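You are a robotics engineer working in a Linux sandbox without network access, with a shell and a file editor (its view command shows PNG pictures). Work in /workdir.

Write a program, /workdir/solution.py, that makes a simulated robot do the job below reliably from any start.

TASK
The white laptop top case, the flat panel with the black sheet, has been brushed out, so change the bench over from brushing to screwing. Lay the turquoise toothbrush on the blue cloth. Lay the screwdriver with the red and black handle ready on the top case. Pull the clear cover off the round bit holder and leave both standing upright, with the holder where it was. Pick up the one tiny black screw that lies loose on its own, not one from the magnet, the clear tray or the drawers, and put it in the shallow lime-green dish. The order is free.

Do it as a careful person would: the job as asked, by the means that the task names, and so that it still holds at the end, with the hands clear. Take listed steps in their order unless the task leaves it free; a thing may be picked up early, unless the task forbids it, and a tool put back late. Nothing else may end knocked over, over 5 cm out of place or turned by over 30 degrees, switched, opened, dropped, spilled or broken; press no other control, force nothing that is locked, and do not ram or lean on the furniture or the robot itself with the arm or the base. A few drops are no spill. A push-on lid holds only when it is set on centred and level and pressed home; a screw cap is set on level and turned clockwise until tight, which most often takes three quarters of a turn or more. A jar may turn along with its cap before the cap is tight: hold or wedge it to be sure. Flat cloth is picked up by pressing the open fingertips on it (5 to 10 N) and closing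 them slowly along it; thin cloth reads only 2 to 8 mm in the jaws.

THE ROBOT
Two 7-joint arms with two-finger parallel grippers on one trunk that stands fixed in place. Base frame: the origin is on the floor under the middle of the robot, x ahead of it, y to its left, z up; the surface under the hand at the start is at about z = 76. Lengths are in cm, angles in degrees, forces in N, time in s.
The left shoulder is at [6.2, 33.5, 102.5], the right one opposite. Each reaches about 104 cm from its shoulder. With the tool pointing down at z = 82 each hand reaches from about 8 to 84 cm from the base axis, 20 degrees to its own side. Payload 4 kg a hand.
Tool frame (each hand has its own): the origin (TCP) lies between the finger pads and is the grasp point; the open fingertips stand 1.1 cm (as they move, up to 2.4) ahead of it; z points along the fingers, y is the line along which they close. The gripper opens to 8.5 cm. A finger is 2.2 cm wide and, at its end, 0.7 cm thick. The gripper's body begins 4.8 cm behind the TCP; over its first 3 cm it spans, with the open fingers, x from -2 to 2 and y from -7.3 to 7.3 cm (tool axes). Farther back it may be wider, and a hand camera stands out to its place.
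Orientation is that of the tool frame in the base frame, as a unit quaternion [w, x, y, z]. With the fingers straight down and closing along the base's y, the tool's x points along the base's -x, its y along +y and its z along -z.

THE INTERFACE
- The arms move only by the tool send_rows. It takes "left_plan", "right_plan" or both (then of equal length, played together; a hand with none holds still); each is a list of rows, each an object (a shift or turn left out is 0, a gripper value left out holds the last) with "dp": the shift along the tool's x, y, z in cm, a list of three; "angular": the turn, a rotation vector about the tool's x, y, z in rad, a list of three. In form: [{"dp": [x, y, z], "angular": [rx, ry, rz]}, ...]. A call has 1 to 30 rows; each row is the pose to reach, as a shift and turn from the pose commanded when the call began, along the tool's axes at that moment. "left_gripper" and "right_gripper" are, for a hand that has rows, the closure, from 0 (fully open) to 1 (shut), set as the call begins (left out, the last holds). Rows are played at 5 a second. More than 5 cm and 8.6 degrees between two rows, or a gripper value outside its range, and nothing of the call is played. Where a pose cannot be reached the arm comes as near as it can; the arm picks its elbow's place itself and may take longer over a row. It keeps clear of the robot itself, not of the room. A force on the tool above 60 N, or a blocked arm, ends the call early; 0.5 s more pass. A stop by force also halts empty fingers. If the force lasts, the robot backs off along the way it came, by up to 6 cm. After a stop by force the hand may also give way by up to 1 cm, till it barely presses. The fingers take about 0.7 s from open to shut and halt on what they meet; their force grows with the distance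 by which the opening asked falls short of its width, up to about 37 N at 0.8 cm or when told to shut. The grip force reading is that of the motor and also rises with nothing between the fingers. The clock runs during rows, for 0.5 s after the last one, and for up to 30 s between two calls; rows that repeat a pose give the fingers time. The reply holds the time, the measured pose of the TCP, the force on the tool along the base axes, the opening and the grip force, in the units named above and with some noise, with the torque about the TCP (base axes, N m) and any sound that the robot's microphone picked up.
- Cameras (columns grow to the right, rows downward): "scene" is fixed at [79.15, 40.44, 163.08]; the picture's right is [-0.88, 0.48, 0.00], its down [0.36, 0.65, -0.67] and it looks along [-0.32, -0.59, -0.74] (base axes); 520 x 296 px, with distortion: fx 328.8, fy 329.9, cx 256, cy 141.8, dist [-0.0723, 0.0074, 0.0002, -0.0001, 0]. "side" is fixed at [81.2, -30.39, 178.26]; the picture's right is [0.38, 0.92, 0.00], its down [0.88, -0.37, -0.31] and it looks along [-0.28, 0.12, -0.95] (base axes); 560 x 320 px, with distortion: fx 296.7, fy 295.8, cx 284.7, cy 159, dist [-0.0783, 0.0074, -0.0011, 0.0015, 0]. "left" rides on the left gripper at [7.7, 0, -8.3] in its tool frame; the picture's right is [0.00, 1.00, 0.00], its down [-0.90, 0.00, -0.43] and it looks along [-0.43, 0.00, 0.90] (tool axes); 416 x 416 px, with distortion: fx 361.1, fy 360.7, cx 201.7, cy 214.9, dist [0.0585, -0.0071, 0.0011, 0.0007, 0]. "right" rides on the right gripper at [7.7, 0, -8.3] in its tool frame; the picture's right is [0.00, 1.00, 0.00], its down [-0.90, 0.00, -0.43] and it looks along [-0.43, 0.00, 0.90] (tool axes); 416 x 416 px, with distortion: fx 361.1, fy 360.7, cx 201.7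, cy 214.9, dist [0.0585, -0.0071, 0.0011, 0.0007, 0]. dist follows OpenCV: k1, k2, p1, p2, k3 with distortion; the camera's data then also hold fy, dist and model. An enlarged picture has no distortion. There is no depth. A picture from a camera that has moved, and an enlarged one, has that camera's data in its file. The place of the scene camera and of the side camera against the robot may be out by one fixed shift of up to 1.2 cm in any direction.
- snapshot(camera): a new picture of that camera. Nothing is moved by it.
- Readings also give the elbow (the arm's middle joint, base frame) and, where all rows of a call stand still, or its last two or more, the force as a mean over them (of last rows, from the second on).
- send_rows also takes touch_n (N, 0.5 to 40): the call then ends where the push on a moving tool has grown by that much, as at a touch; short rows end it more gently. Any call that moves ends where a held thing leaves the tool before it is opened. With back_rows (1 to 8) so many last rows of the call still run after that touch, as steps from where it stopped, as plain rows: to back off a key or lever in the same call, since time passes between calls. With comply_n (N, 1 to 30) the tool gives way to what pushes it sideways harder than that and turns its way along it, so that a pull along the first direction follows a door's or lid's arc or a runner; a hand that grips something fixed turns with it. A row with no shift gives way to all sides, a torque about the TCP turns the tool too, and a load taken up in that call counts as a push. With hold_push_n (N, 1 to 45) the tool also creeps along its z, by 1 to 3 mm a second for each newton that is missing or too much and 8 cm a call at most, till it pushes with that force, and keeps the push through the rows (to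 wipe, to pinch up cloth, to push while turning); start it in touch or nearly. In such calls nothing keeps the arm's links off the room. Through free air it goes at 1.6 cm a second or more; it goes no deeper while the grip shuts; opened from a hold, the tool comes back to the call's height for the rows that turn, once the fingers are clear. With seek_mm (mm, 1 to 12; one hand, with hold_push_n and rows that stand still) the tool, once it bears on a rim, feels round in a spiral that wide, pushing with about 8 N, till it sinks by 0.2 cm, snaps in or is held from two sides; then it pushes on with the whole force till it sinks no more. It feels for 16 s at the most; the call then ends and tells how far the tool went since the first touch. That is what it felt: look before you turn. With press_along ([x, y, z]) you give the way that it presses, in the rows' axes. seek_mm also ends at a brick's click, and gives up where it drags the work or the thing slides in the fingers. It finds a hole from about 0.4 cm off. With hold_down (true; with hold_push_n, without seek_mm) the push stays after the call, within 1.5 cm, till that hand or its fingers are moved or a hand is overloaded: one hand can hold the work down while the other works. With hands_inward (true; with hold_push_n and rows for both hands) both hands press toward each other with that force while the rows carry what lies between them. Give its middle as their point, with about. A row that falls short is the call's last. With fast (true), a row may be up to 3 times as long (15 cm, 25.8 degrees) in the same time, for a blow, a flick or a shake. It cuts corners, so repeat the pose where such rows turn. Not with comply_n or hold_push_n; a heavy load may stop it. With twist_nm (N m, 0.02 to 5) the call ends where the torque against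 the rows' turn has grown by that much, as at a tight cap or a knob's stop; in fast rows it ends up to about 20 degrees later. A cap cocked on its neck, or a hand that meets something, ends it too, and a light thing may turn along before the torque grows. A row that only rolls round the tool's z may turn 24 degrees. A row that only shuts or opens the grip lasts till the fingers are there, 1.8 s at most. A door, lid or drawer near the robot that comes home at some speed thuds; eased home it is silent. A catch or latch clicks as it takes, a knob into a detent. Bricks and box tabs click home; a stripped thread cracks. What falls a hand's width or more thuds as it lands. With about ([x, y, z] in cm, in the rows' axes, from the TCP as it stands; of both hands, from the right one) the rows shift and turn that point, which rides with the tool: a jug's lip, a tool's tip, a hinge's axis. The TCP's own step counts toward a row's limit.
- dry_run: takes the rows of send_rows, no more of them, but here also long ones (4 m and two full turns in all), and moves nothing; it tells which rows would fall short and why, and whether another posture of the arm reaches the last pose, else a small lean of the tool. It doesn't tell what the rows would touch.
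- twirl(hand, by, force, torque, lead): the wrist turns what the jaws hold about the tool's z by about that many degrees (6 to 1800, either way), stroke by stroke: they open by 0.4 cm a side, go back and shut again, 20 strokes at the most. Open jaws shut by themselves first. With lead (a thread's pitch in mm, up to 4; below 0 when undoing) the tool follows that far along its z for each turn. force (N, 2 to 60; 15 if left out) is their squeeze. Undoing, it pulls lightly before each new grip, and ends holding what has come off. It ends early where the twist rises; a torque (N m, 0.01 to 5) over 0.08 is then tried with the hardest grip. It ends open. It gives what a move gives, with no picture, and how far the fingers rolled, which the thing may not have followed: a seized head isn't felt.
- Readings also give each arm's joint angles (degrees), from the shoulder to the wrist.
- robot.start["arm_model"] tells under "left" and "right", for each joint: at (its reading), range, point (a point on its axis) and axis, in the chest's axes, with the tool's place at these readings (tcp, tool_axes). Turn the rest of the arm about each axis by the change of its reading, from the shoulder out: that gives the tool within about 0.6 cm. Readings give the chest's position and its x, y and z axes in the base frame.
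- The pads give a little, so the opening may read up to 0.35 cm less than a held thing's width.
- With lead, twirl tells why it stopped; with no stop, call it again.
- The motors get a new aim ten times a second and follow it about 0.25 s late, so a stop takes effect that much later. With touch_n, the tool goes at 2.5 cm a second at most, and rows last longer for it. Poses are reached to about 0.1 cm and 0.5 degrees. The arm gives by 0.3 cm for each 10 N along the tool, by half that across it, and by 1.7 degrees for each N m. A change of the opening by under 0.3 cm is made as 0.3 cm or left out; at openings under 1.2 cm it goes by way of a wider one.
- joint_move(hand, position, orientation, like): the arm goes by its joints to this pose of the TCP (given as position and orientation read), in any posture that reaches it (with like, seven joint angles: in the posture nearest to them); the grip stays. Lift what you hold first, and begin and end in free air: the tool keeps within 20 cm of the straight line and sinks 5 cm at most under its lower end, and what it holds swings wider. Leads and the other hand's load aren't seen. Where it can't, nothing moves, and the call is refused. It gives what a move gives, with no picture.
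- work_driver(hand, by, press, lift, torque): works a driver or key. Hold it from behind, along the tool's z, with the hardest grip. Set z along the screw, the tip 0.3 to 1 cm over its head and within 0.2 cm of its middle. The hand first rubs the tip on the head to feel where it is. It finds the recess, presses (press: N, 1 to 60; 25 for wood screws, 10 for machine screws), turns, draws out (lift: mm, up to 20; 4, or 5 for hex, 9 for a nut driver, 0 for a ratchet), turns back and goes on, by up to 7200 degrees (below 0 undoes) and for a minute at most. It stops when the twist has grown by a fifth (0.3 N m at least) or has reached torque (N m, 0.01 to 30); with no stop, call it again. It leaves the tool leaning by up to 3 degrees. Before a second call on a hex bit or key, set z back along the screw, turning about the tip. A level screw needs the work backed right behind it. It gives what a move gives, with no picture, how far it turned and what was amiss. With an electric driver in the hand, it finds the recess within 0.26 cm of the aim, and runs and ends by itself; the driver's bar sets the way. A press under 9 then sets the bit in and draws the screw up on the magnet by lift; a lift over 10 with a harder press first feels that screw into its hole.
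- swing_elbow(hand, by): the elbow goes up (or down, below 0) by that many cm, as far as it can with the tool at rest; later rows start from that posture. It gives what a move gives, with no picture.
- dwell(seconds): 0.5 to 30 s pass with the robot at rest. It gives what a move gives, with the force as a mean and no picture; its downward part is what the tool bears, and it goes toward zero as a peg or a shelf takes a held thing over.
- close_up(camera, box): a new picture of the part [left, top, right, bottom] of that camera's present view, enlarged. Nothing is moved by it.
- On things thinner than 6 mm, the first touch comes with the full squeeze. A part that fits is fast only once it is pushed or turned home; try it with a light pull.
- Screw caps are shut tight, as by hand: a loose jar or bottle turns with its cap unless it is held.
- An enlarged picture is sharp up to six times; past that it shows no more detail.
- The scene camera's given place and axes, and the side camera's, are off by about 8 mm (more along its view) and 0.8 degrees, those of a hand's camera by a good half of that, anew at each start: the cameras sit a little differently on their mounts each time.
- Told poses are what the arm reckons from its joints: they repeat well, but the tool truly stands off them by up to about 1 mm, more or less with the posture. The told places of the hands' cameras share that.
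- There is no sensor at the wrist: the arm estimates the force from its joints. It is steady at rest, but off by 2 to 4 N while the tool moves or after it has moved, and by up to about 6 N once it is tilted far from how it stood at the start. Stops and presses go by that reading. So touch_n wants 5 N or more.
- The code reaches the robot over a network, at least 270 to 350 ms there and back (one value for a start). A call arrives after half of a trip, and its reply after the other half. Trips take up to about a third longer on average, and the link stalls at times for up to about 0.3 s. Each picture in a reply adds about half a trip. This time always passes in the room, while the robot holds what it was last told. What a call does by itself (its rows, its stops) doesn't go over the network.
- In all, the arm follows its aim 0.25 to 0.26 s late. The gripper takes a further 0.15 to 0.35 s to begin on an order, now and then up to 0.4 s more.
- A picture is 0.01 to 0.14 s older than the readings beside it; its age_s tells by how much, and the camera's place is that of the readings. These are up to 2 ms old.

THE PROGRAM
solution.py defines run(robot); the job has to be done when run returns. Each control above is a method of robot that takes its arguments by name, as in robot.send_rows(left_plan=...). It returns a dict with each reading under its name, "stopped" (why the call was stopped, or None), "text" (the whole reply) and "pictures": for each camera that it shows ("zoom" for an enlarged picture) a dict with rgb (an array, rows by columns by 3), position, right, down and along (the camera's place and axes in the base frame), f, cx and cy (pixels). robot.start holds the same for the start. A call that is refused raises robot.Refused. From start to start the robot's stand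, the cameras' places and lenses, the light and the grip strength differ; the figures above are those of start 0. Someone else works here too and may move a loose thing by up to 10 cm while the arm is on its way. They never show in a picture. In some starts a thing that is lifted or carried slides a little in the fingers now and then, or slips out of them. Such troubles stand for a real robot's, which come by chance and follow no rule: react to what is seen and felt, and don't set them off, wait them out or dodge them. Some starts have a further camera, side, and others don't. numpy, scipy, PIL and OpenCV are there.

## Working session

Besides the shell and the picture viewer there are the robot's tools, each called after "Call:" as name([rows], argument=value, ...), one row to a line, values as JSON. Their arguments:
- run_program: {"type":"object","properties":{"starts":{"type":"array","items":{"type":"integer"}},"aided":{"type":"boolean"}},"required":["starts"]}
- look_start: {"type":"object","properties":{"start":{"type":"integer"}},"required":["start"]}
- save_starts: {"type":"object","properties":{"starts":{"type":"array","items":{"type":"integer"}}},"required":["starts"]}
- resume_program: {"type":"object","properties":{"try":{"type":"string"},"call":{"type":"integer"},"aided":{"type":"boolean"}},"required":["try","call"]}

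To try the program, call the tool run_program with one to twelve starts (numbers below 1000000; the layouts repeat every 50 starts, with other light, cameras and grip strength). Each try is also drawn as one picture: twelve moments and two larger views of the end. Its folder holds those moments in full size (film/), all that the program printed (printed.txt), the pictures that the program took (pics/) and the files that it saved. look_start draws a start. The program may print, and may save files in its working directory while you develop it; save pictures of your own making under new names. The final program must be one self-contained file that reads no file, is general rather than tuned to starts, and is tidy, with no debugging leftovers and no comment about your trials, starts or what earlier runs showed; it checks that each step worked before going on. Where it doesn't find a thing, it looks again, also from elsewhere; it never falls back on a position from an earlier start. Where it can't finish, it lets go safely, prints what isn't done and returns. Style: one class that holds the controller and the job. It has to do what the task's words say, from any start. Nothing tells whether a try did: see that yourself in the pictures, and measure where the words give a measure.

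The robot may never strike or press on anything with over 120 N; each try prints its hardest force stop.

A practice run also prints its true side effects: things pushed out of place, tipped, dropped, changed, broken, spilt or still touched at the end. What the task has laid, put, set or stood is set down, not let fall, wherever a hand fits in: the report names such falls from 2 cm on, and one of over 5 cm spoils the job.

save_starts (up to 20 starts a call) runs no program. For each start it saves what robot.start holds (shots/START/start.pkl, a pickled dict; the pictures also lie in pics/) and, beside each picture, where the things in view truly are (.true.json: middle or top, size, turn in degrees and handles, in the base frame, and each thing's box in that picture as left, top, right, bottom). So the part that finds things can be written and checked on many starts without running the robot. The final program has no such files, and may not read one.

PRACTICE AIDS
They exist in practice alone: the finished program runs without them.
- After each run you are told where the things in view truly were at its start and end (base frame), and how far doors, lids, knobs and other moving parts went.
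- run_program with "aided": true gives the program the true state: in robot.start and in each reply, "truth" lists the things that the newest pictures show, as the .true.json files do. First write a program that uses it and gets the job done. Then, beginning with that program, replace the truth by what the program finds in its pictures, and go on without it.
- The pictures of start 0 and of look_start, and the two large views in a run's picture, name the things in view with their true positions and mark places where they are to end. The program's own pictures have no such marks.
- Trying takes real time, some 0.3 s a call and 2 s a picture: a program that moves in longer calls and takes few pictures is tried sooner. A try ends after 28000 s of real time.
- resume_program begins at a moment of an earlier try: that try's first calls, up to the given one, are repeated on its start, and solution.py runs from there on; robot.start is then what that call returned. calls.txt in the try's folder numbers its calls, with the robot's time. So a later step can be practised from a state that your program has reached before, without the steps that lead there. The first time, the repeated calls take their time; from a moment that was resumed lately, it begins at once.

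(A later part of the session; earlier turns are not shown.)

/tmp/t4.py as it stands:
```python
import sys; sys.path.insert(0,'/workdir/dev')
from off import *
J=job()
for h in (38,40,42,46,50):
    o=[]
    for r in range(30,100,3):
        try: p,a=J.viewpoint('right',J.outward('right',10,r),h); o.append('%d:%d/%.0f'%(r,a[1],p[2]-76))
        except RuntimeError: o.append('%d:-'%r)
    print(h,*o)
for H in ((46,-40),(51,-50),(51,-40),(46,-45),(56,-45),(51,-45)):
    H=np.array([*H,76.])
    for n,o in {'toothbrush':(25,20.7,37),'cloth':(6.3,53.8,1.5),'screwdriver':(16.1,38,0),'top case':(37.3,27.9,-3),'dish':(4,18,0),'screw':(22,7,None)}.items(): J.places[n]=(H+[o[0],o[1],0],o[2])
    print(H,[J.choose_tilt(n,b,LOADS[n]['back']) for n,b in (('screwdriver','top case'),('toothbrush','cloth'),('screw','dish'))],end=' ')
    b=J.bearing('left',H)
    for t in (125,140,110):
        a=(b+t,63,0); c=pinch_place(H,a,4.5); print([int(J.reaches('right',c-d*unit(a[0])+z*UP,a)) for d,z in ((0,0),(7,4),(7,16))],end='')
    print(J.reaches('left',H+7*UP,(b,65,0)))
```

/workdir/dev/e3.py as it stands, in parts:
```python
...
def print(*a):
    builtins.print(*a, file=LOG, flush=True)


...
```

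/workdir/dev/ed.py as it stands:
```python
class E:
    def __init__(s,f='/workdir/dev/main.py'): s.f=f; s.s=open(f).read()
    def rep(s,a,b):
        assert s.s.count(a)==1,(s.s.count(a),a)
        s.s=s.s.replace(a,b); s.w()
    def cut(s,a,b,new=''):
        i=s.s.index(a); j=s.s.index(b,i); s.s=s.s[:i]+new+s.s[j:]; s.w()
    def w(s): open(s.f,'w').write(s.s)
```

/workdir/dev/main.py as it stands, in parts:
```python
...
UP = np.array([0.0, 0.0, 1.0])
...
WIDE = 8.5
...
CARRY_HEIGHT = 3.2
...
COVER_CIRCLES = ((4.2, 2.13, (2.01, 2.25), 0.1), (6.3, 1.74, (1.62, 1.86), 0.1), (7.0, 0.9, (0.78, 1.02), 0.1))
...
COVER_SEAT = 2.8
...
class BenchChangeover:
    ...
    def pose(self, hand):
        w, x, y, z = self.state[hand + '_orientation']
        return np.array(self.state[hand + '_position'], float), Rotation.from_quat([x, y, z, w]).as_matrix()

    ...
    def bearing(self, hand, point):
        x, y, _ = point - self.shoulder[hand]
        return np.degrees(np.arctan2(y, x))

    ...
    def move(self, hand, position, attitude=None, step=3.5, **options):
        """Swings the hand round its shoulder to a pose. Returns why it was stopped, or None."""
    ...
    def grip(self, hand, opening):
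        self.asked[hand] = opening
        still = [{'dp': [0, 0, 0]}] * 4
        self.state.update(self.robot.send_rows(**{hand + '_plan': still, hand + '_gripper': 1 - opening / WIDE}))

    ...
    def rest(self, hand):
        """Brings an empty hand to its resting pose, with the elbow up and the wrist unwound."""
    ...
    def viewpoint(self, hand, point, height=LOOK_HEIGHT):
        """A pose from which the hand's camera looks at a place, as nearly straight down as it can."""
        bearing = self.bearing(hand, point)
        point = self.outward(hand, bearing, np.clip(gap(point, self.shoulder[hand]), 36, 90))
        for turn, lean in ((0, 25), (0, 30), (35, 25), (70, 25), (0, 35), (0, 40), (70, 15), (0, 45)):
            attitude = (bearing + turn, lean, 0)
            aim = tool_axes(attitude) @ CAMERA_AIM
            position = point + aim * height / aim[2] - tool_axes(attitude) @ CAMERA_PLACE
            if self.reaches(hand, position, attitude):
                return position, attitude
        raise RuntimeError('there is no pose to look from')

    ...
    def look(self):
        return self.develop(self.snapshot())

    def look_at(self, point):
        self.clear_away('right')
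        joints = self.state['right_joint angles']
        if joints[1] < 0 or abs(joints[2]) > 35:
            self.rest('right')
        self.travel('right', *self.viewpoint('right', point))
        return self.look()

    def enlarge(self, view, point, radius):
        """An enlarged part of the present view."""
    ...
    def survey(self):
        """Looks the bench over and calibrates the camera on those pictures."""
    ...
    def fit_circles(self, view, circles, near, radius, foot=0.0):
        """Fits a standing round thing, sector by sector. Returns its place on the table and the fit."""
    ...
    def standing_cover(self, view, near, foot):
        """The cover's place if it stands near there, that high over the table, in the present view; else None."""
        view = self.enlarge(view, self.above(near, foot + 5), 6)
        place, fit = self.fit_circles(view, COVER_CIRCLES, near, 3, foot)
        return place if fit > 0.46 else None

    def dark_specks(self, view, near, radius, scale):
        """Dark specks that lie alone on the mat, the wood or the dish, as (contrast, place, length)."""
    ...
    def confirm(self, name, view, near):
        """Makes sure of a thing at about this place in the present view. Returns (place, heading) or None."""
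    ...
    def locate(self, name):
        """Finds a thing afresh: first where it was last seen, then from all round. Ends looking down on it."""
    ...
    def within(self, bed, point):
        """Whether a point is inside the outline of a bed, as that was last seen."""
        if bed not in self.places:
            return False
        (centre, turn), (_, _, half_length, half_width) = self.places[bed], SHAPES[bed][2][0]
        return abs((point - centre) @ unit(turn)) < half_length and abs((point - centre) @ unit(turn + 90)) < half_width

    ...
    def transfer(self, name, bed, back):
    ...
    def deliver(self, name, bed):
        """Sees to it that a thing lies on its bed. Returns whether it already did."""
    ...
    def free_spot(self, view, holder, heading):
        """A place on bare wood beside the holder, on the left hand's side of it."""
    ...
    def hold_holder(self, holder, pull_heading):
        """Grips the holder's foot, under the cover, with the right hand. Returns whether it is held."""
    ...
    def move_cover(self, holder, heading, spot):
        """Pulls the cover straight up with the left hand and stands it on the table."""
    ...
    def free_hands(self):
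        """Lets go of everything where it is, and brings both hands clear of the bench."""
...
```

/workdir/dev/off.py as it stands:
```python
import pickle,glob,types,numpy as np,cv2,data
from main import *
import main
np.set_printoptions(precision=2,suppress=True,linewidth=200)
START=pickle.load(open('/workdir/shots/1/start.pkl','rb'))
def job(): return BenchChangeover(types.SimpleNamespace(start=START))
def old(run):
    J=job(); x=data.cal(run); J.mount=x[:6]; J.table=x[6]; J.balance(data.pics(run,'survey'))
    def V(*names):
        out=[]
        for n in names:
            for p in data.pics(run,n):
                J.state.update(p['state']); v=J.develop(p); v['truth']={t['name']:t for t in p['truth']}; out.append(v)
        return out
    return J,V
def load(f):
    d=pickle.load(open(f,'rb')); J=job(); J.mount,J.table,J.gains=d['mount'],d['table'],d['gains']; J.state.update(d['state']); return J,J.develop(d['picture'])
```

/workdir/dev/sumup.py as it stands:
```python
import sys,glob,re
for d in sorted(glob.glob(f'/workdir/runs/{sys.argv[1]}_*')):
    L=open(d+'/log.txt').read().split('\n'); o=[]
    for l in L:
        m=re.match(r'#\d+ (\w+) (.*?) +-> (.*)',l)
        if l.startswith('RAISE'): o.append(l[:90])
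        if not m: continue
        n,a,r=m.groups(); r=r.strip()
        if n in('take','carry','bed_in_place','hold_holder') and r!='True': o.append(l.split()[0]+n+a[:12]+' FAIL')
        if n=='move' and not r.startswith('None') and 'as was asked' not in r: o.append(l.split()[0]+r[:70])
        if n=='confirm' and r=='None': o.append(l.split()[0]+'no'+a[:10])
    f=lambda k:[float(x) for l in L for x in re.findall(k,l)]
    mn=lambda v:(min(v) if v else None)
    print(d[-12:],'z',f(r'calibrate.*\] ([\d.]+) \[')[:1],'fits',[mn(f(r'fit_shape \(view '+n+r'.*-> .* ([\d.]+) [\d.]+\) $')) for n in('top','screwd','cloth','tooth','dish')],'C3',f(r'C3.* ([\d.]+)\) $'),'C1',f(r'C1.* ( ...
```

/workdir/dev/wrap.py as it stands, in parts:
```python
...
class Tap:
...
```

```bash
cd /workdir && python3 dev/sumup.py 012; python3 /tmp/t4.py
```

```text
s/012_start0 z [75.9] fits [0.79, 0.81, 0.89, 0.93, 1.0] C3 [0.39, 0.82, 0.77, 0.18, 0.16, 0.14, 0.16, 0.17, 0.16] C1 [1.0, 1.0, 1.0, 1.0] sp [(0.60,0.54),(0.60,0.60),(0.75,0.52),(0.75,0.51),(0.75,0.51)] RAISE locate RuntimeError('there is no pose to look from') RAISE uncover RuntimeError('there is no pose to look from') RAISE locate RuntimeError('there is no pose to look from') RAISE uncover RuntimeError('there is no pose to look from') RAISE locate RuntimeError('there is no pose to look from') RAISE uncover RuntimeError('there is no pose to look from')
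s/012_start1 z [75.82] fits [0.83, 0.91, 0.87, 0.94, 1.0] C3 [0.42, 0.9, 0.66, 0.13, 0.17, 0.14, 0.99, 0.12, 0.15, 0.14, 1.0] C1 [1.0, 1.0, 1.0, 0.71, 1.0, 1.0, 0.72] sp [(0.66,0.54),(0.62,0.78),(0.73,0.50),(0.73,0.51)] #173no(cover vie #206no(cover vie
/012_start10 z [75.92] fits [0.69, 0.89, 0.88, 0.94, 0.99] C3 [0.45, 0.96, 0.78, 0.13, 0.18, 0.17, 1.0, 0.13, 0.18, 0.18, 1.0] C1 [1.0, 1.0, 1.0, 0.6, 1.0, 1.0, 0.6] sp [(0.63,0.53),(0.62,0.64),(0.60,0.47),(0.60,0.48)] #172no(cover vie #205no(cover vie
/012_start11 z [75.97] fits [0.8, 0.82, 0.87, 0.94, 0.99] C3 [0.41, 0.86, 0.7, 0.11, 0.15, 0.12, 0.16, 0.13, 0.15] C1 [1.0, 1.0, 1.0, 1.0] sp [(0.62,0.53),(0.60,0.64),(0.70,0.51),(0.70,0.50),(0.71,0.50)] RAISE locate RuntimeError('there is no pose to look from') RAISE uncover RuntimeError('there is no pose to look from') RAISE locate RuntimeError('there is no pose to look from') RAISE uncover RuntimeError('there is no pose to look from') RAISE locate RuntimeError('there is no pose to look from') RAISE uncover RuntimeError('there is no pose to look from')
/012_start12 z [75.94] fits [0.78, 0.82, 0.87, 0.94, 1.0] C3 [0.42, 0.9, 0.68, 0.13, 0.14, 0.13, 0.15, 0.11, 0.15] C1 [1.0, 1.0, 1.0, 1.0] sp [(0.62,0.54),(0.62,0.61),(0.70,0.52),(0.71,0.51),(0.70,0.51)] RAISE locate RuntimeError('there is no pose to look from') RAISE uncover RuntimeError('there is no pose to look from') RAISE locate RuntimeError('there is no pose to look from') RAISE uncover RuntimeError('there is no pose to look from') RAISE locate RuntimeError('there is no pose to look from') RAISE uncover RuntimeError('there is no pose to look from')
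/012_start14 z [75.9] fits [0.85, 0.83, 0.88, 0.93, 1.0] C3 [0.44, 0.89, 0.79, 0.14, 0.16, 0.14, 0.17, 0.14, 0.17] C1 [1.0, 1.0, 1.0, 1.0] sp [(0.62,0.55),(0.61,0.78),(0.71,0.51),(0.71,0.52),(0.70,0.50)] RAISE locate RuntimeError('there is no pose to look from') RAISE uncover RuntimeError('there is no pose to look from') RAISE locate RuntimeError('there is no pose to look from') RAISE uncover RuntimeError('there is no pose to look from') RAISE locate RuntimeError('there is no pose to look from') RAISE uncover RuntimeError('there is no pose to look from')
/012_start15 z [75.79] fits [0.79, 0.8, 0.88, 0.92, 1.0] C3 [0.43, 0.94, 0.75, 0.13, 0.15, 0.15, 0.14, 0.15, 0.17] C1 [1.0, 1.0, 1.0, 1.0] sp [(0.61,0.55),(0.62,0.64),(0.69,0.53),(0.69,0.53),(0.69,0.53)] RAISE locate RuntimeError('there is no pose to look from') RAISE uncover RuntimeError('there is no pose to look from') RAISE locate RuntimeError('there is no pose to look from') RAISE uncover RuntimeError('there is no pose to look from') RAISE locate RuntimeError('there is no pose to look from') RAISE uncover RuntimeError('there is no pose to look from')
/012_start16 z [75.84] fits [0.84, 0.93, 0.88, 0.93, 0.99] C3 [0.43, 0.87, 0.65, 0.11, 0.15, 0.14, 1.0, 0.11, 0.16, 0.15, 1.0] C1 [1.0, 1.0, 1.0, 0.71, 1.0, 1.0, 0.7] sp [(0.67,0.54),(0.62,0.55),(0.69,0.49),(0.70,0.48)] #72stopped in row 9 (right hand): the held thing left the tool; the comma #72carry(toothbrush  FAIL #196no(cover vie #229no(cover vie
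/012_start17 z [75.99] fits [0.83, 0.92, 0.88, 0.93, 0.99] C3 [0.43, 0.95, 0.64, 0.13, 0.13, 0.13, 0.15, 0.13, 0.14] C1 [1.0, 1.0, 1.0, 1.0] sp [(0.63,0.53),(0.67,0.52),(0.60,0.59),(0.74,0.49),(0.74,0.49),(0.74,0.50)] RAISE locate RuntimeError('there is no pose to look from') RAISE uncover RuntimeError('there is no pose to look from') RAISE locate RuntimeError('there is no pose to look from') RAISE uncover RuntimeError('there is no pose to look from') RAISE locate RuntimeError('there is no pose to look from') RAISE uncover RuntimeError('there is no pose to look from')
s/012_start3 z [75.95] fits [0.78, 0.81, 0.87, 0.94, 1.0] C3 [0.41, 0.85, 0.7, 0.14, 0.14, 0.12, 0.15, 0.14, 0.15] C1 [1.0, 1.0, 1.0, 1.0] sp [(0.60,0.56),(0.61,0.55),(0.70,0.52),(0.70,0.51),(0.70,0.51)] RAISE locate RuntimeError('there is no pose to look from') RAISE uncover RuntimeError('there is no pose to look from') RAISE locate RuntimeError('there is no pose to look from') RAISE uncover RuntimeError('there is no pose to look from') RAISE locate RuntimeError('there is no pose to look from') RAISE uncover RuntimeError('there is no pose to look from')
s/012_start4 z [76.05] fits [0.82, 0.77, 0.87, 0.94, 1.0] C3 [0.43, 0.93, 0.65, 0.11, 0.14, 0.13, 1.0, 0.15, 0.15, 0.13, 0.99] C1 [1.0, 1.0, 1.0, 0.71, 1.0, 1.0, 0.7] sp [(0.59,0.54),(0.60,0.61),(0.69,0.49),(0.69,0.50)] #172no(cover vie #206no(cover vie
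s/012_start7 z [75.91] fits [0.84, 0.92, 0.88, 0.93, 1.0] C3 [0.42, 0.84, 0.67, 0.15, 0.14, 0.15, 1.0, 0.15, 0.17, 0.17, 0.99] C1 [1.0, 1.0, 1.0, 0.53, 1.0, 1.0, 0.53] sp [(0.67,0.51),(0.60,0.77),(0.75,0.49),(0.75,0.50)] #171no(cover vie #204no(cover vie
38 30:- 33:- 36:- 39:25/27 42:25/27 45:25/27 48:25/27 51:25/27 54:25/27 57:25/27 60:25/27 63:25/27 66:25/27 69:25/27 72:25/27 75:25/27 78:25/27 81:25/27 84:30/27 87:30/27 90:35/27 93:35/27 96:35/27 99:35/27
40 30:- 33:- 36:- 39:25/29 42:25/29 45:25/29 48:25/29 51:25/29 54:25/29 57:25/29 60:25/29 63:25/29 66:25/29 69:25/29 72:25/29 75:25/29 78:25/29 81:30/29 84:30/29 87:35/29 90:35/29 93:35/29 96:35/29 99:35/29
42 30:- 33:- 36:- 39:25/31 42:25/31 45:25/31 48:25/31 51:25/31 54:25/31 57:25/31 60:25/31 63:25/31 66:25/31 69:25/31 72:25/31 75:25/31 78:25/31 81:30/31 84:30/31 87:35/31 90:35/31 93:35/31 96:35/31 99:35/31
46 30:- 33:- 36:- 39:15/36 42:25/35 45:25/35 48:25/35 51:25/35 54:25/35 57:25/35 60:25/35 63:25/35 66:25/35 69:25/35 72:25/35 75:25/35 78:30/35 81:30/35 84:35/35 87:35/35 90:35/35 93:35/35 96:35/35 99:35/35
50 30:- 33:- 36:- 39:15/40 42:25/39 45:25/39 48:25/39 51:25/39 54:25/39 57:25/39 60:25/39 63:25/39 66:25/39 69:25/39 72:25/39 75:30/39 78:30/39 81:30/39 84:35/39 87:35/39 90:40/39 93:40/39 96:40/39 99:40/39
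[ 46. -40.  76.] [(25, 0), (20, 0), (0, 0)] [1, 1, 1][1, 1, 1][1, 1, 1]True
[ 51. -50.  76.] [(30, 0), (20, 0), (0, 0)] [1, 1, 1][1, 1, 1][1, 1, 1]True
[ 51. -40.  76.] [(35, 0), (20, 0), (0, 0)] [1, 1, 1][1, 1, 1][1, 1, 1]True
[ 46. -45.  76.] [(20, 0), (20, 0), (0, 0)] [1, 1, 1][1, 1, 1][1, 1, 1]True
[ 56. -45.  76.] [(40, 0), (20, 0), (5, 0)] [1, 1, 1][1, 1, 1][1, 1, 1]True
[ 51. -45.  76.] [(30, 0), (20, 0), (0, 0)] [1, 1, 1][1, 1, 1][1, 1, 1]True
```

```bash
cd /workdir && grep -E "locate|take |confirm|candidates" runs/012_start17/log.txt | cut -c1-220 | head -50; ls runs/012_start17 | head -20; cat runs/012_start17/printed.txt
```

```text
#17 candidates (top case (view view view))  -> ([ 88.11 -16.97  76.79]) 
#20 candidates (top case (view))  -> ([ 88.04 -16.87  76.79]) 
#20 confirm (top case view [ 88.04 -16.87  76.79])  -> ([ 88.04 -16.87  76.79] -3) 
#20 locate (top case)  -> [ 88.04 -16.87  76.79] 
#20 candidates (screwdriver (view view view))  -> ([66.96 -6.69 76.99]) 
#23 candidates (screwdriver (view))  -> ([66.89 -6.81 76.99]) 
#24 confirm (screwdriver view [66.89 -6.81 76.99])  -> ([66.89 -6.89 76.99] 0) 
#24 locate (screwdriver)  -> [66.89 -6.89 76.99] 
#28 confirm (screwdriver view [66.89 -6.89 76.99])  -> ([66.89 -6.81 76.99] 1) 
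#34 take (screwdriver 1.50 30 0)  -> True 
#47 candidates (top case (view))  -> ([ 88.03 -16.87  76.79]) 
#47 confirm (top case view [ 88.03 -16.87  76.79])  -> ([ 88.03 -16.87  76.79] -3) 
#47 locate (top case)  -> [ 88.03 -16.87  76.79] 
#50 candidates (screwdriver (view))  -> ([88.45 -9.63 76.99]) 
#51 confirm (screwdriver view [88.45 -9.63 76.99])  -> ([88.45 -9.63 76.99] 22) 
#51 locate (screwdriver)  -> [88.45 -9.63 76.99] 
#51 candidates (cloth (view view view))  -> ([57.31  8.94 76.39]) 
#54 candidates (cloth (view))  -> ([57.26  8.98 76.39]) 
#54 confirm (cloth view [57.26  8.98 76.39])  -> ([57.26  8.98 76.39] 0) 
#54 locate (cloth)  -> [57.26  8.98 76.39] 
#54 candidates (toothbrush (view view view))  -> ([ 75.93 -24.18  77.09]) 
#57 candidates (toothbrush (view))  -> ([ 75.93 -24.21  77.09]) 
#58 confirm (toothbrush view [ 75.93 -24.21  77.09])  -> ([ 75.85 -24.29  77.09] 36) 
#58 locate (toothbrush)  -> [ 75.85 -24.29  77.09] 
#62 confirm (toothbrush view [ 75.85 -24.29  77.09])  -> ([ 76.02 -24.21  77.09] 36) 
#68 take (toothbrush 2.20 20 0)  -> True 
#81 candidates (cloth (view))  -> ([57.17  8.89 76.39]) 
#81 confirm (cloth view [57.17  8.89 76.39])  -> ([57.17  8.89 76.39] 2) 
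#81 locate (cloth)  -> [57.17  8.89 76.39] 
#84 candidates (toothbrush (view))  -> ([56.91  8.92 77.09]) 
#85 confirm (toothbrush view [56.91  8.92 77.09])  -> ([56.91  8.92 77.09] 45) 
#85 locate (toothbrush)  -> [56.91  8.92 77.09] 
#85 candidates (dish (view view view))  -> ([ 55.49 -26.76  77.59]) 
#88 candidates (dish (view))  -> ([ 54.87 -26.83  77.59]) 
#88 confirm (dish view [ 54.87 -26.83  77.59])  -> ([ 54.87 -26.83  77.59] 0) 
#88 locate (dish)  -> [ 54.87 -26.83  77.59] 
#88 candidates (screw (view view view))  -> ([ 86.37 -36.96  76.44] [ 72.93 -37.89  76.44] [ 81.56 -38.17  76.44] [ 76.35 -67.36  76.44]) 
#91 candidates (screw (view))  -> ([ 72.89 -37.86  76.44] [ 86.56 -37.89  76.44] [ 86.36 -36.79  76.44] [ 81.55 -38.11  76.44]) 
#92 confirm (screw view [ 72.89 -37.86  76.44])  -> ([ 72.86 -37.89  76.44] None) 
#95 candidates (screw (view))  -> ([ 72.94 -37.83  76.44] [ 86.61 -36.75  76.44] [ 75.17 -45.37  76.44] [ 81.66 -38.08  76.44]) 
#96 confirm (screw view [ 72.94 -37.83  76.44])  -> ([ 72.87 -37.88  76.44] None) 
#96 locate (screw)  -> [ 72.87 -37.88  76.44] 
#101 confirm (screw view [ 72.87 -37.88  76.44])  -> ([ 72.94 -37.9   76.44] None) 
#106 take (screw 0.00 0 0)  -> True 
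#118 candidates (dish (view))  -> ([ 54.93 -26.63  77.59]) 
#118 confirm (dish view [ 54.93 -26.63  77.59])  -> ([ 54.93 -26.63  77.59] 0) 
#118 locate (dish)  -> [ 54.93 -26.63  77.59] 
#121 candidates (screw (view))  -> ([ 54.8  -26.53  76.44] [ 49.91 -50.28  76.44]) 
#122 confirm (screw view [ 54.8  -26.53  76.44])  -> ([ 54.8  -26.59  76.44] None) 
#122 locate (screw)  -> [ 54.8  -26.59  76.44] 
calls.txt
film
film.png
log.txt
pics
printed.txt
solution.py
v017_-23.pkl
v017_-47.pkl
v017_6.pkl
v020_-17.pkl
v023_-6.pkl
v024_-6.pkl
v028_-7.pkl
v037_-10.pkl
v047_-17.pkl
v050_-11.pkl
v051_-11.pkl
v054_9.pkl
v057_-24.pkl
Not done: stand the cover beside the bit holder (there is no pose to look from).
```

```bash
cd /workdir && for d in runs/012_*; do echo $d; grep -E "^#[0-9]+ locate" $d/log.txt | sed -E 's/^#[0-9]+ locate //' | awk '{k=$1; if(!(k in s) || 1) printf "%s;", $0}' | sed -E 's/ +/ /g; s/ -> //g' | cut -c1-700; echo; done | head -12
```

```text
runs/012_start0
(top case)[ 83.3 -12.03 76.7 ] ;(screwdriver)[62.19 -2.01 76.9 ] ;(top case)[ 83.32 -12.21 76.7 ] ;(screwdriver)[83.94 -5.06 76.9 ] ;(cloth)[52.52 13.8 76.3 ] ;(toothbrush)[ 71.21 -19.47 77. ] ;(cloth)[52.44 13.8 76.3 ] ;(toothbrush)[52.26 13.36 77. ] ;(dish)[ 50.18 -22.04 77.5 ] ;(screw)[ 68.18 -33.11 76.35] ;(dish)[ 50.19 -22.04 77.5 ] ;(screw)[ 50.33 -21.96 76.35] ;(bit holder)[ 46.22 -40.22 75.9 ] ;(bit holder)[ 46.31 -40.12 75.9 ] ;(top case)[ 83.42 -12.15 76.7 ] ;(screwdriver)[83.86 -5.07 76.9 ] ;(cloth)[52.44 13.71 76.3 ] ;(toothbrush)[52.2 13.3 77. ] ;(dish)[ 50.25 -22.02 77.5 ] ;(screw)[ 50.35 -21.98 76.35] ;(bit holder)[ 46.35 -40.07 75.9 ] ;(top case)[ 83.38 -12.12 76.7 ] ;(screwd

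runs/012_start1
(top case)[ 88.25 -21.98 76.62] ;(screwdriver)[ 67.11 -11.92 76.82] ;(top case)[ 88.28 -22.09 76.62] ;(screwdriver)[ 88.78 -14.9 76.82] ;(cloth)[57.49 3.95 76.22] ;(toothbrush)[ 76.03 -29.42 76.92] ;(cloth)[57.49 3.9 76.22] ;(toothbrush)[57.26 3.76 76.92] ;(dish)[ 55.09 -31.97 77.42] ;(screw)[ 73.06 -43.03 76.27] ;(dish)[ 55.1 -32.09 77.42] ;(screw)[ 55.07 -32.17 76.27] ;(bit holder)[ 51.01 -50.03 75.82] ;(bit holder)[ 51.06 -49.97 75.82] ;(cover)[ 43.76 -45.51 75.82] ;(top case)[ 88.36 -21.98 76.62] ;(screwdriver)[ 88.73 -14.87 76.82] ;(cloth)[57.48 3.92 76.22] ;(toothbrush)[57.33 3.77 76.92] ;(dish)[ 55.15 -32.13 77.42] ;(screw)[ 55.08 -32.13 76.27] ;(bit holder)[ 51.08 -49.95 75.82] ;(cov

runs/012_start10
(top case)[ 93.17 -16.91 76.72] ;(screwdriver)[71.93 -6.91 76.92] ;(top case)[ 93.05 -17.11 76.72] ;(screwdriver)[93.63 -9.7 76.92] ;(cloth)[62.34 8.9 76.32] ;(toothbrush)[ 80.98 -24.28 77.02] ;(cloth)[62.3 8.96 76.32] ;(toothbrush)[62.24 8.92 77.02] ;(dish)[ 60.02 -26.86 77.52] ;(screw)[ 77.94 -37.95 76.37] ;(dish)[ 59.97 -27.08 77.52] ;(screw)[ 59.98 -27.15 76.37] ;(bit holder)[ 55.84 -44.95 75.92] ;(bit holder)[ 55.82 -44.79 75.92] ;(cover)[ 48.19 -40.77 75.92] ;(top case)[ 93.22 -16.94 76.72] ;(screwdriver)[93.64 -9.7 76.92] ;(cloth)[62.32 8.87 76.32] ;(toothbrush)[62.22 8.88 77.02] ;(dish)[ 59.94 -27.04 77.52] ;(screw)[ 59.96 -27.18 76.37] ;(bit holder)[ 55.83 -44.83 75.92] ;(cover)[ 48

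runs/012_start11
(top case)[ 88.33 -17.11 76.77] ;(screwdriver)[67.06 -7.19 76.97] ;(top case)[ 88.29 -17.36 76.77] ;(screwdriver)[ 88.76 -10.19 76.97] ;(cloth)[57.5 8.61 76.37] ;(toothbrush)[ 76.04 -24.59 77.07] ;(cloth)[57.4 8.57 76.37] ;(toothbrush)[57.37 8.27 77.07] ;(dish)[ 55.05 -27.16 77.57] ;(screw)[ 73.07 -38.21 76.42] ;(dish)[ 55.14 -26.74 77.57] ;(screw)[ 55.03 -27.1 76.42] ;(bit holder)[ 51.1 -45.2 75.97] ;(bit holder)[ 51.25 -45.24 75.97] ;(top case)[ 88.26 -17.22 76.77] ;(screwdriver)[ 88.75 -10.25 76.97] ;(cloth)[57.47 8.65 76.37] ;(toothbrush)[57.37 8.3 77.07] ;(dish)[ 55.19 -26.77 77.57] ;(screw)[ 55.03 -27.1 76.42] ;(bit holder)[ 51.23 -45.25 75.97] ;(top case)[ 88.31 -17.24 76.77] ;(screwd
```

```bash
cd /workdir && ls runs/012_start17 | tr '\n' ' '; ls runs/012_start17/pics | grep png | tr '\n' ' '; cat > /tmp/v.py <<'EOF'
import sys,pickle,cv2,numpy as np
out=sys.argv[1]; size=int(sys.argv[2]); cols=int(sys.argv[3]); ims=[]
for f in sys.argv[4:]:
    im=pickle.load(open(f,'rb'))['picture']['rgb'][...,::-1]
    im=cv2.resize(im,(size,size),interpolation=cv2.INTER_CUBIC).copy()
    cv2.putText(im,f.split('/')[-2][4:]+' '+f.split('/')[-1][:4],(5,18),0,0.6,(0,255,255),2); ims.append(im)
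while len(ims)%cols: ims.append(ims[0]*0)
cv2.imwrite(out,np.vstack([np.hstack(ims[i:i+cols]) for i in range(0,len(ims),cols)]))
EOF
python3 /tmp/v.py /tmp/a.png 800 2 runs/012_start17/v091* runs/012_start17/v095*
```

```text
calls.txt film film.png log.txt pics printed.txt solution.py v017_-23.pkl v017_-47.pkl v017_6.pkl v020_-17.pkl v023_-6.pkl v024_-6.pkl v028_-7.pkl v037_-10.pkl v047_-17.pkl v050_-11.pkl v051_-11.pkl v054_9.pkl v057_-24.pkl v058_-24.pkl v062_-23.pkl v071_10.pkl v081_9.pkl v084_8.pkl v085_8.pkl v088_-26.pkl v091_-37.pkl v092_-37.pkl v095_-38.pkl v096_-38.pkl v100_-38.pkl v101_-38.pkl v109_-27.pkl v118_-26.pkl v121_-26.pkl v122_-26.pkl v125_-44.pkl v126_-44.pkl v128_-44.pkl v129_-44.pkl v133_-56.pkl v167_-45.pkl v168_-45.pkl v170_-45.pkl v171_-45.pkl v174_-17.pkl v177_-11.pkl v178_-11.pkl v181_9.pkl v184_9.pkl v185_9.pkl v189_-26.pkl v192_-26.pkl v193_-26.pkl v196_-44.pkl v197_-44.pkl v199_-44.pkl v200_-44.pkl v203_-18.pkl v206_-10.pkl v207_-10.pkl v211_9.pkl v214_9.pkl v215_9.pkl v218_-26.pkl v221_-26.pkl v222_-26.pkl v225_-44.pkl v226_-44.pkl v228_-44.pkl v229_-44.pkl 000_left.png 000_right.png 000_scene.png 000_side.png 007_right.png 011_right.png 015_right.png 018_right.png 022_right.png 026_right.png 030_right.png 031_zoom.png 036_right.png 048_right.png 061_right.png 065_right.png 066_zoom.png 070_right.png 074_right.png 075_zoom.png 080_right.png 091_right.png 103_right.png 106_right.png 107_zoom.png 111_right.png 114_right.png 115_zoom.png 119_right.png 120_zoom.png 124_right.png 125_zoom.png 135_right.png 146_right.png 149_right.png 150_zoom.png 153_right.png 154_zoom.png 156_right.png 157_zoom.png 162_right.png 202_right.png 203_zoom.png 205_right.png 206_zoom.png 209_right.png 213_right.png 214_zoom.png 217_right.png 220_right.png 221_zoom.png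 225_right.png 229_right.png 230_zoom.png 233_right.png 234_zoom.png 236_right.png 237_zoom.png 240_right.png 243_right.png 244_zoom.png 249_right.png 252_right.png 253_zoom.png 256_right.png 259_right.png 260_zoom.png 263_right.png 264_zoom.png 267_right.png 268_zoom.png 
```

View /tmp/a.png

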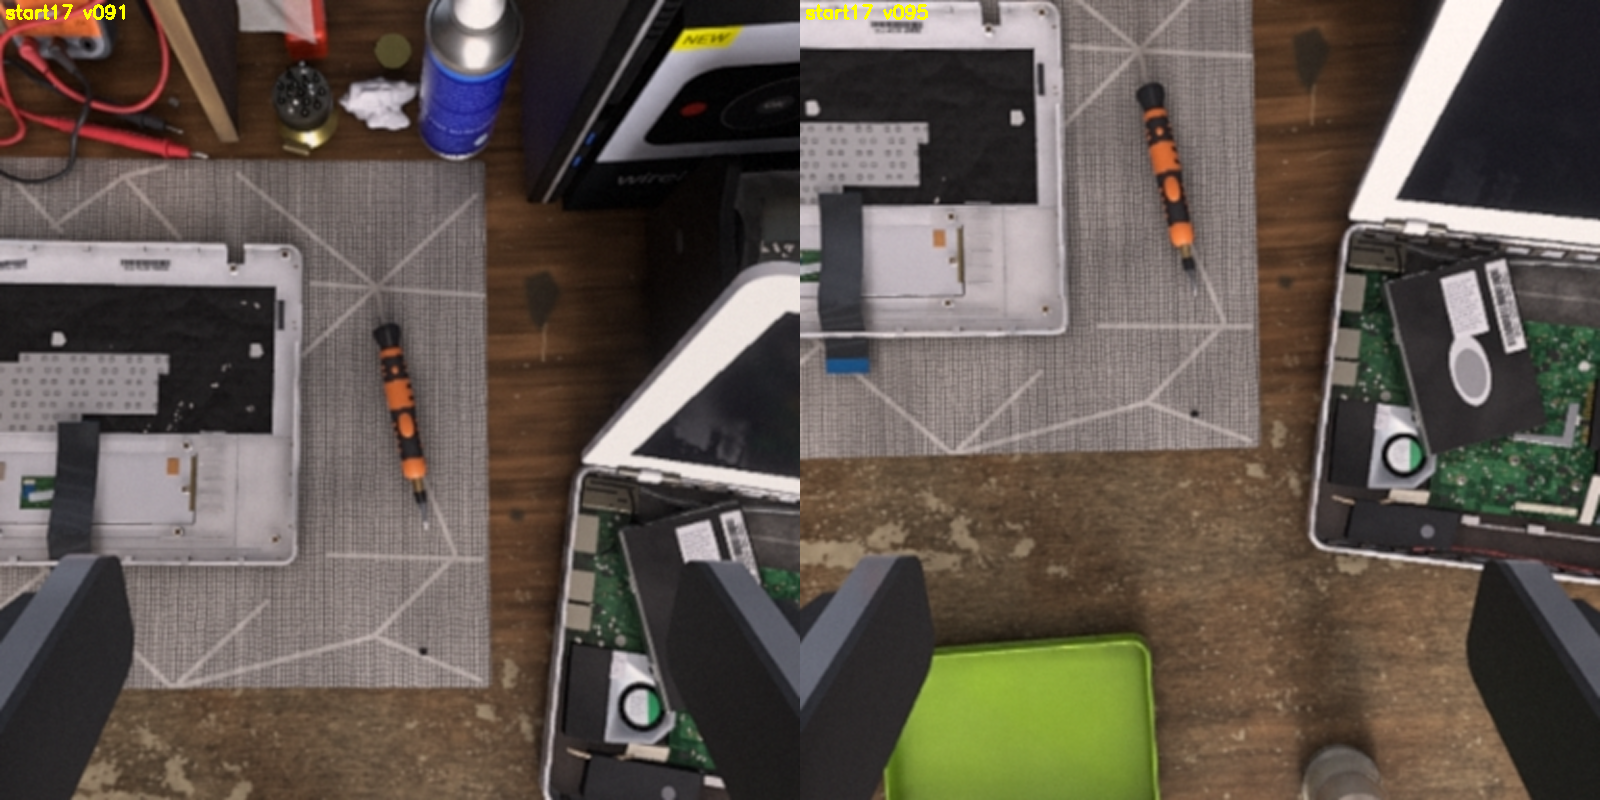

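```bash
cd /workdir && python3 dev/sumup.py 011; grep -nE "^#(6[0-9]|7[0-9]|8[0-9]) " runs/012_start16/log.txt | cut -c1-260 | head -50; grep -n "def run" -A25 dev/e3.py | head -50
```

```text
s/011_start2 z [75.96] fits [0.05, 0.0, 0.0, 0.0, 0.83] C3 [0.7, 0.72, 0.12, 0.75, 0.12, 0.8] C1 [0.86, 1.0, 1.0] sp [(0.34,0.42),(0.22,0.82),(0.56,0.75),(0.22,1.32),(0.31,0.45),(0.22,1.54),(0.43,0.67),(0.40,0.69),(0.59,0.61),(0.22,0.79),(0.21,1.20),(0.26,0.42),(0.28,0.71),(0.34,0.45),(0.28,1.04),(0.27,0.86),(0.53,0.76),(0.26,0.77),(0.29,0.95),(0.24,1.21),(0.38,0.69),(0.59,0.63),(0.44,0.37),(0.25,0.53),(0.52,0.72),(0.61,0.54),(0.59,0.64),(0.46,0.43),(0.24,1.54),(0.67,0.50),(0.45,0.49),(0.23,1.44),(0.23,1.03),(0.67,0.50)]
s/011_start5 z [75.95] fits [0.01, 0.0, 0.0, 0.0, 0.0] C3 [0.72, 0.77, 0.14, 0.8, 0.13, 0.81] C1 [0.86, 1.0, 1.0] sp [(0.25,1.13),(0.33,0.43),(0.32,0.97),(0.25,0.95),(0.53,0.79),(0.26,1.22),(0.25,0.92),(0.23,0.69),(0.28,0.43),(0.36,0.67),(0.47,0.60),(0.63,0.67),(0.24,1.11),(0.23,1.41),(0.33,0.47),(0.33,0.84),(0.29,0.43),(0.21,0.71),(0.24,1.00),(0.43,0.61),(0.36,0.72),(0.23,0.83),(0.38,0.45),(0.52,0.75),(0.20,1.21),(0.24,1.19),(0.24,0.49),(0.23,0.85),(0.23,0.79),(0.61,0.55),(0.44,0.46),(0.25,0.69),(0.21,0.68),(0.21,1.56),(0.23,0.95),(0.51,0.75),(0.21,0.87),(0.29,1.38),(0.65,0.54),(0.62,0.60),(0.44,0.47),(0.21,0.79),(0.21,1.54),(0.71,0.50),(0.21,1.20),(0.47,0.47),(0.24,1.26),(0.71,0.49)]
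70:#60 candidates (toothbrush (view))  -> ([ 81.08 -24.31  76.94]) 
71:#61 fit_shape (view toothbrush [ 81.08 -24.31  76.94] 3)  -> ([ 81.   -24.39  76.94] 36 0.96 1.00) 
72:#61 confirm (toothbrush view [ 81.08 -24.31  76.94])  -> ([ 81.   -24.39  76.94] 36) 
73:#61 locate (toothbrush)  -> [ 81.   -24.39  76.94] 
74:#61 lies_on (toothbrush cloth)  -> False 
75:#61 choose_tilt (toothbrush cloth 2.20)  -> (20 0) 
76:#62 grip (right 3.60)  -> None at [ 77.95 -24.75 107.02] F [0.2, 0.1, -0.6] w 3.64 j [  2  42 -10  46   9  67  -4] t 123.8
77:#63 move (right [ 79.05 -25.81  83.  ] (36.00 20 0) 3.50)  -> None at [ 79.   -25.84  83.01] F [-2.1, -0.4, -0.1] w 3.64 j [ -8  60 -22  56  10  50  30] t 126.2
78:#65 fit_shape (view toothbrush [ 81.   -24.39  76.94] 3)  -> ([ 81.17 -24.31  76.94] 36 0.95 1.00) 
79:#65 confirm (toothbrush view [ 81.   -24.39  76.94])  -> ([ 81.17 -24.31  76.94] 36) 
80:#66 move (right [ 79.22 -25.72  81.5 ] (36.00 20 0) 1)  -> None at [ 79.21 -25.71  81.42] F [-0.9, -0.3, 1.6] w 3.64 j [ -8  62 -22  54  10  50  30] t 129.3
81:#67 move (right [ 79.22 -25.72  80.1 ]) {'step': 0.5, 'touch_n': 6} -> None at [ 79.25 -25.74  80.11] F [-1.2, 0.4, 0.8] w 3.64 j [ -8  63 -22  55  11  48  30] t 130.8
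82:#68 move (right [ 79.22 -25.72  77.5 ]) {'step': 0.1, 'touch_n': 5} -> stopped in row 17 (right hand): the force on the tool changed by as much as was asked; the at [ 79.26 -25.76  78.7 ] F [-3.5, 0.4, 3.2] w 3.64 j [ -8  64 -22  55  11  47  30] t 135.1
83:#69 move (right [ 79.26 -25.76  79.  ]) {'step': 1.0} -> None at [ 79.27 -25.77  79.06] F [-0.9, 0.4, 0.2] w 3.64 j [ -8  64 -22  55  11  47  30] t 136.2
84:#70 grip (right 0)  -> None at [ 79.27 -25.76  79.04] F [-1.0, 0.4, 0.2] w 1.45 j [ -8  64 -22  55  11  47  30] t 138.4
85:#71 move (right [ 79.27 -25.76  82.24]) {'step': 1.0} -> None at [ 79.24 -25.75  82.24] F [-1.8, 0.0, -0.2] w 1.45 j [ -8  61 -22  54  10  50  30] t 140.1
86:#71 take (toothbrush 2.20 20 0)  -> True 
87:#72 move (right [60.66  7.06 82.1 ] (47.00 20 0)) {'step': 2} -> stopped in row 9 (right hand): the held thing left the tool; the commanded pose is now the at [73.09 -9.77 82.12] F [-1.1, 0.0, 0.8] w 0.0 j [  6  56 -20  65  11  42  19] t 142.8
88:#72 carry (toothbrush [60.66  7.06 78.9 ] (47.00 20 0))  -> False 
89:#72 transfer (toothbrush cloth 2.20)  -> None 
90:#73 move (right [73.09 -9.77 90.84]) {'step': 2.5} -> None at [73.15 -9.8  90.86] F [0.2, 0.8, 1.4] w 0.0 j [  6  51 -20  60  10  53  19] t 144.4
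91:#74 move (right [ 70.22 -10.76 107.06] (19.02 25 0) 3.50)  -> None at [ 70.18 -10.72 107.  ] F [-0.7, 0.0, 0.2] w 0.0 j [ 13  35 -12  60   9  61  -5] t 146.3
92:#75 grip (right 8.50)  -> None at [ 70.19 -10.7  107.05] F [-0.8, 0.3, 0.6] w 8.52 j [ 13  35 -12  60   9  61  -5] t 149.0
93:#76 move (right [ 59.87   7.01 107.06] (36.66 25 0) 3.50)  -> None at [ 59.99   6.96 106.94] F [-0.3, -0.3, 1.0] w 8.52 j [ 29  34 -16  61  12  61  -7] t 151.0
94:#78 candidates (cloth (view))  -> ([62.31  8.9  76.24]) 
95:#78 fit_shape (view cloth [62.31  8.9  76.24] 3)  -> ([62.31  8.9  76.24] 0 0.99 1.00) 
96:#78 confirm (cloth view [62.31  8.9  76.24])  -> ([62.31  8.9  76.24] 0) 
97:#78 locate (cloth)  -> [62.31  8.9  76.24] 
98:#79 move (right [ 70.22 -10.76 107.06] (19.02 25 0) 3.50)  -> None at [ 70.21 -10.7  107.09] F [-0.9, 1.5, 1.5] w 8.52 j [ 13  35 -12  60   8  61  -5] t 155.1
99:#81 candidates (toothbrush (view))  -> ([ 75.44 -11.3   76.94]) 
100:#82 fit_shape (view toothbrush [ 75.44 -11.3   76.94] 3)  -> ([ 75.36 -11.38  76.94] 40 0.96 1.00) 
101:#82 confirm (toothbrush view [ 75.44 -11.3   76.94])  -> ([ 75.36 -11.38  76.94] 40) 
102:#82 locate (toothbrush)  -> [ 75.36 -11.38  76.94] 
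103:#82 lies_on (toothbrush cloth)  -> False 
104:#82 choose_tilt (toothbrush cloth 2.20)  -> (20 0) 
105:#83 grip (right 3.60)  -> None at [ 70.23 -10.74 107.09] F [-1.7, 0.7, 1.3] w 3.64 j [ 13  35 -11  60   8  61  -5] t 159.9
106:#84 move (right [ 73.51 -12.93  83.  ] (40.00 20 0) 3.50)  -> None at [ 73.53 -12.94  82.99] F [-1.7, 0.7, 1.7] w 3.64 j [  3  55 -20  66  11  43  20] t 162.3
107:#86 fit_shape (view toothbrush [ 75.36 -11.38  76.94] 3)  -> ([ 75.53 -11.3   76.94] 40 0.93 1.00) 
108:#86 confirm (toothbrush view [ 75.36 -11.38  76.94])  -> ([ 75.53 -11.3   76.94] 40) 
109:#87 move (right [ 73.68 -12.85  81.5 ] (40.00 20 0) 1)  -> None at [ 73.69 -12.83  81.48] F [-0.9, -0.7, 2.8] w 3.64 j [  3  56 -20  66  11  41  20] t 165.5
110:#88 move (right [ 73.68 -12.85  80.1 ]) {'step': 0.5, 'touch_n': 6} -> None at [ 73.7  -12.88  80.09] F [-1.0, -0.4, 1.6] w 3.64 j [  3  58 -20  66  12  40  21] t 166.9
111:#89 move (right [ 73.68 -12.85  77.5 ]) {'step': 0.1, 'touch_n': 5} -> stopped in row 20 (right hand): the force on the tool changed by as much as was asked; the at [ 73.69 -12.92  78.55] F [-1.1, -0.7, 3.3] w 3.64 j [  4  59 -20  67  12  39  21] t 171.8
190:def run(robot):
191-    Job(robot).go()
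```

```bash
cd /workdir/dev && cat > /tmp/e.py <<'EOF'
import sys; sys.path.insert(0,'/workdir/dev')
from ed import E
e=E()
e.rep("self.shoulder[hand]), 36, 90))","self.shoulder[hand]), 41, 90))")
e.rep("""        place, fit = self.fit_circles(view, COVER_CIRCLES, near, 3, foot)
        return place if fit > 0.46 else None
""","""        place, fit = self.fit_circles(view, COVER_CIRCLES, near, 3, foot)
        _, rival = self.fit_circles(view, COVER_CIRCLES, near, 3, COVER_SEAT - foot)
        return place if fit > max(0.46, rival) else None
""")
EOF
python3 /tmp/e.py
cat > /tmp/t5.py <<'EOF'
import sys,re; sys.path.insert(0,'/workdir/dev')
from off import *
for d in sorted(glob.glob('/workdir/runs/012_*')):
    o=[]
    for l in open(d+'/log.txt'):
        m=re.match(r'#(\d+) standing_cover \(view \[(.*?)\] ([\d.]+)\)',l)
        if m:
            f=glob.glob(f'{d}/v{int(m[1]):03d}_*.pkl')
            J,v=load(f[0]); near=np.array(m[2].split(),float)
            o.append('%.2f/%.2f'%tuple(J.fit_circles(v,COVER_CIRCLES,near,3,h)[1] for h in (0,2.8)))
    print(d[-8:],*o[:7])
EOF
python3 /tmp/t5.py
```

```text
2_start0 0.39/0.83 0.36/0.81 0.20/0.76 0.17/0.16 0.16/0.16 0.15/0.15 0.15/0.15
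2_start1 0.42/0.89 0.41/0.91 0.18/0.64 0.13/0.15 0.13/0.17 0.15/0.17 0.99/0.48
_start10 0.44/0.93 0.45/0.96 0.22/0.78 0.13/0.16 0.13/0.17 0.16/0.17 1.00/0.48
_start11 0.40/0.88 0.42/0.85 0.22/0.70 0.11/0.13 0.14/0.15 0.12/0.14 0.16/0.16
_start12 0.41/0.92 0.43/0.89 0.19/0.68 0.13/0.15 0.13/0.14 0.13/0.16 0.12/0.15
_start14 0.45/0.93 0.44/0.90 0.21/0.77 0.13/0.17 0.14/0.17 0.13/0.14 0.13/0.17
_start15 0.43/0.93 0.44/0.94 0.21/0.75 0.14/0.16 0.14/0.14 0.15/0.16 0.16/0.14
_start16 0.44/0.87 0.41/0.87 0.18/0.65 0.12/0.14 0.13/0.15 0.14/0.16 1.00/0.49
_start17 0.44/0.94 0.43/0.94 0.22/0.64 0.13/0.13 0.14/0.13 0.13/0.13 0.14/0.15
2_start3 0.41/0.86 0.40/0.88 0.20/0.69 0.14/0.14 0.15/0.15 0.12/0.16 0.16/0.15
2_start4 0.45/0.95 0.44/0.93 0.16/0.64 0.12/0.14 0.12/0.14 0.15/0.16 1.00/0.47
2_start7 0.42/0.84 0.43/0.85 0.24/0.67 0.15/0.15 0.13/0.14 0.15/0.15 1.00/0.45
```

```bash
cd /workdir/dev && cat > x1.py <<'EOF'


class X(BenchChangeover):
    drop = None

    def carry(self, name, contact, attitude):
        if self.drop:
            here = self.pose('right')[0]
            self.move('right', here + self.drop * (contact + CARRY_HEIGHT * UP - here), step=2)
            self.drop = None
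            self.grip('right', 2); self.grip('right', 0)
            self.places[name] = (self.pose('right')[0], None)
            return False
        return super().carry(name, contact, attitude)

    def let_go(self, hand, contact, ease=0.0):
        if hand == 'left' and self.drop:
            self.drop = None
            here, axes = self.pose('left')
            self.state.update(self.robot.send_rows(left_plan=[{'dp': [0, 0.4 * k, 0]} for k in range(1, 6)], left_gripper=0))
            self.asked['left'] = WIDE
            return
        super().let_go(hand, contact, ease)

    def run(self):
        self.rest('left'); self.rest('right'); self.survey()
        self.locate('top case')
        s = self.locate('screw')
        for off in ((10, 0), (-4, 8), (4, -8)):
            view = self.look_at(s + [*off, 0])
            for c, p, l in self.dark_specks(view, view['eye'], 32, 12):
                if c > 0.27 and not self.within('top case', p):
                    print('CAND', self.robot.n + 1, np.round(p - s, 1), round(float(c), 2), round(l, 2), self.confirm('screw', view, p))
        for f in (0.3, 0.5):
            self.drop = f
            self.locate('dish'); self.locate('screw')
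            self.transfer('screw', 'dish', 0)
        try:
            self.deliver('screw', 'dish')
        except RuntimeError as e:
            print(e)
        self.drop = 1
        holder = self.locate('bit holder'); view = self.look()
        place = self.standing_cover(view, holder, COVER_SEAT)
        heading = self.bearing('left', place); spot = self.free_spot(view, place, heading)
        if self.hold_holder(place, heading):
            self.move_cover(place, heading, spot)
        self.free_hands()
        for off in ((0, 0), (8, 8), (8, -8)):
            view = self.look_at(spot + [*off, 0])
            self.enlarge(view, spot, 10)


def run(robot):
    X(Tap(robot)).run()
EOF
cat main.py wrap.py x1.py > ../solution.py
```

```text
(no output)
```

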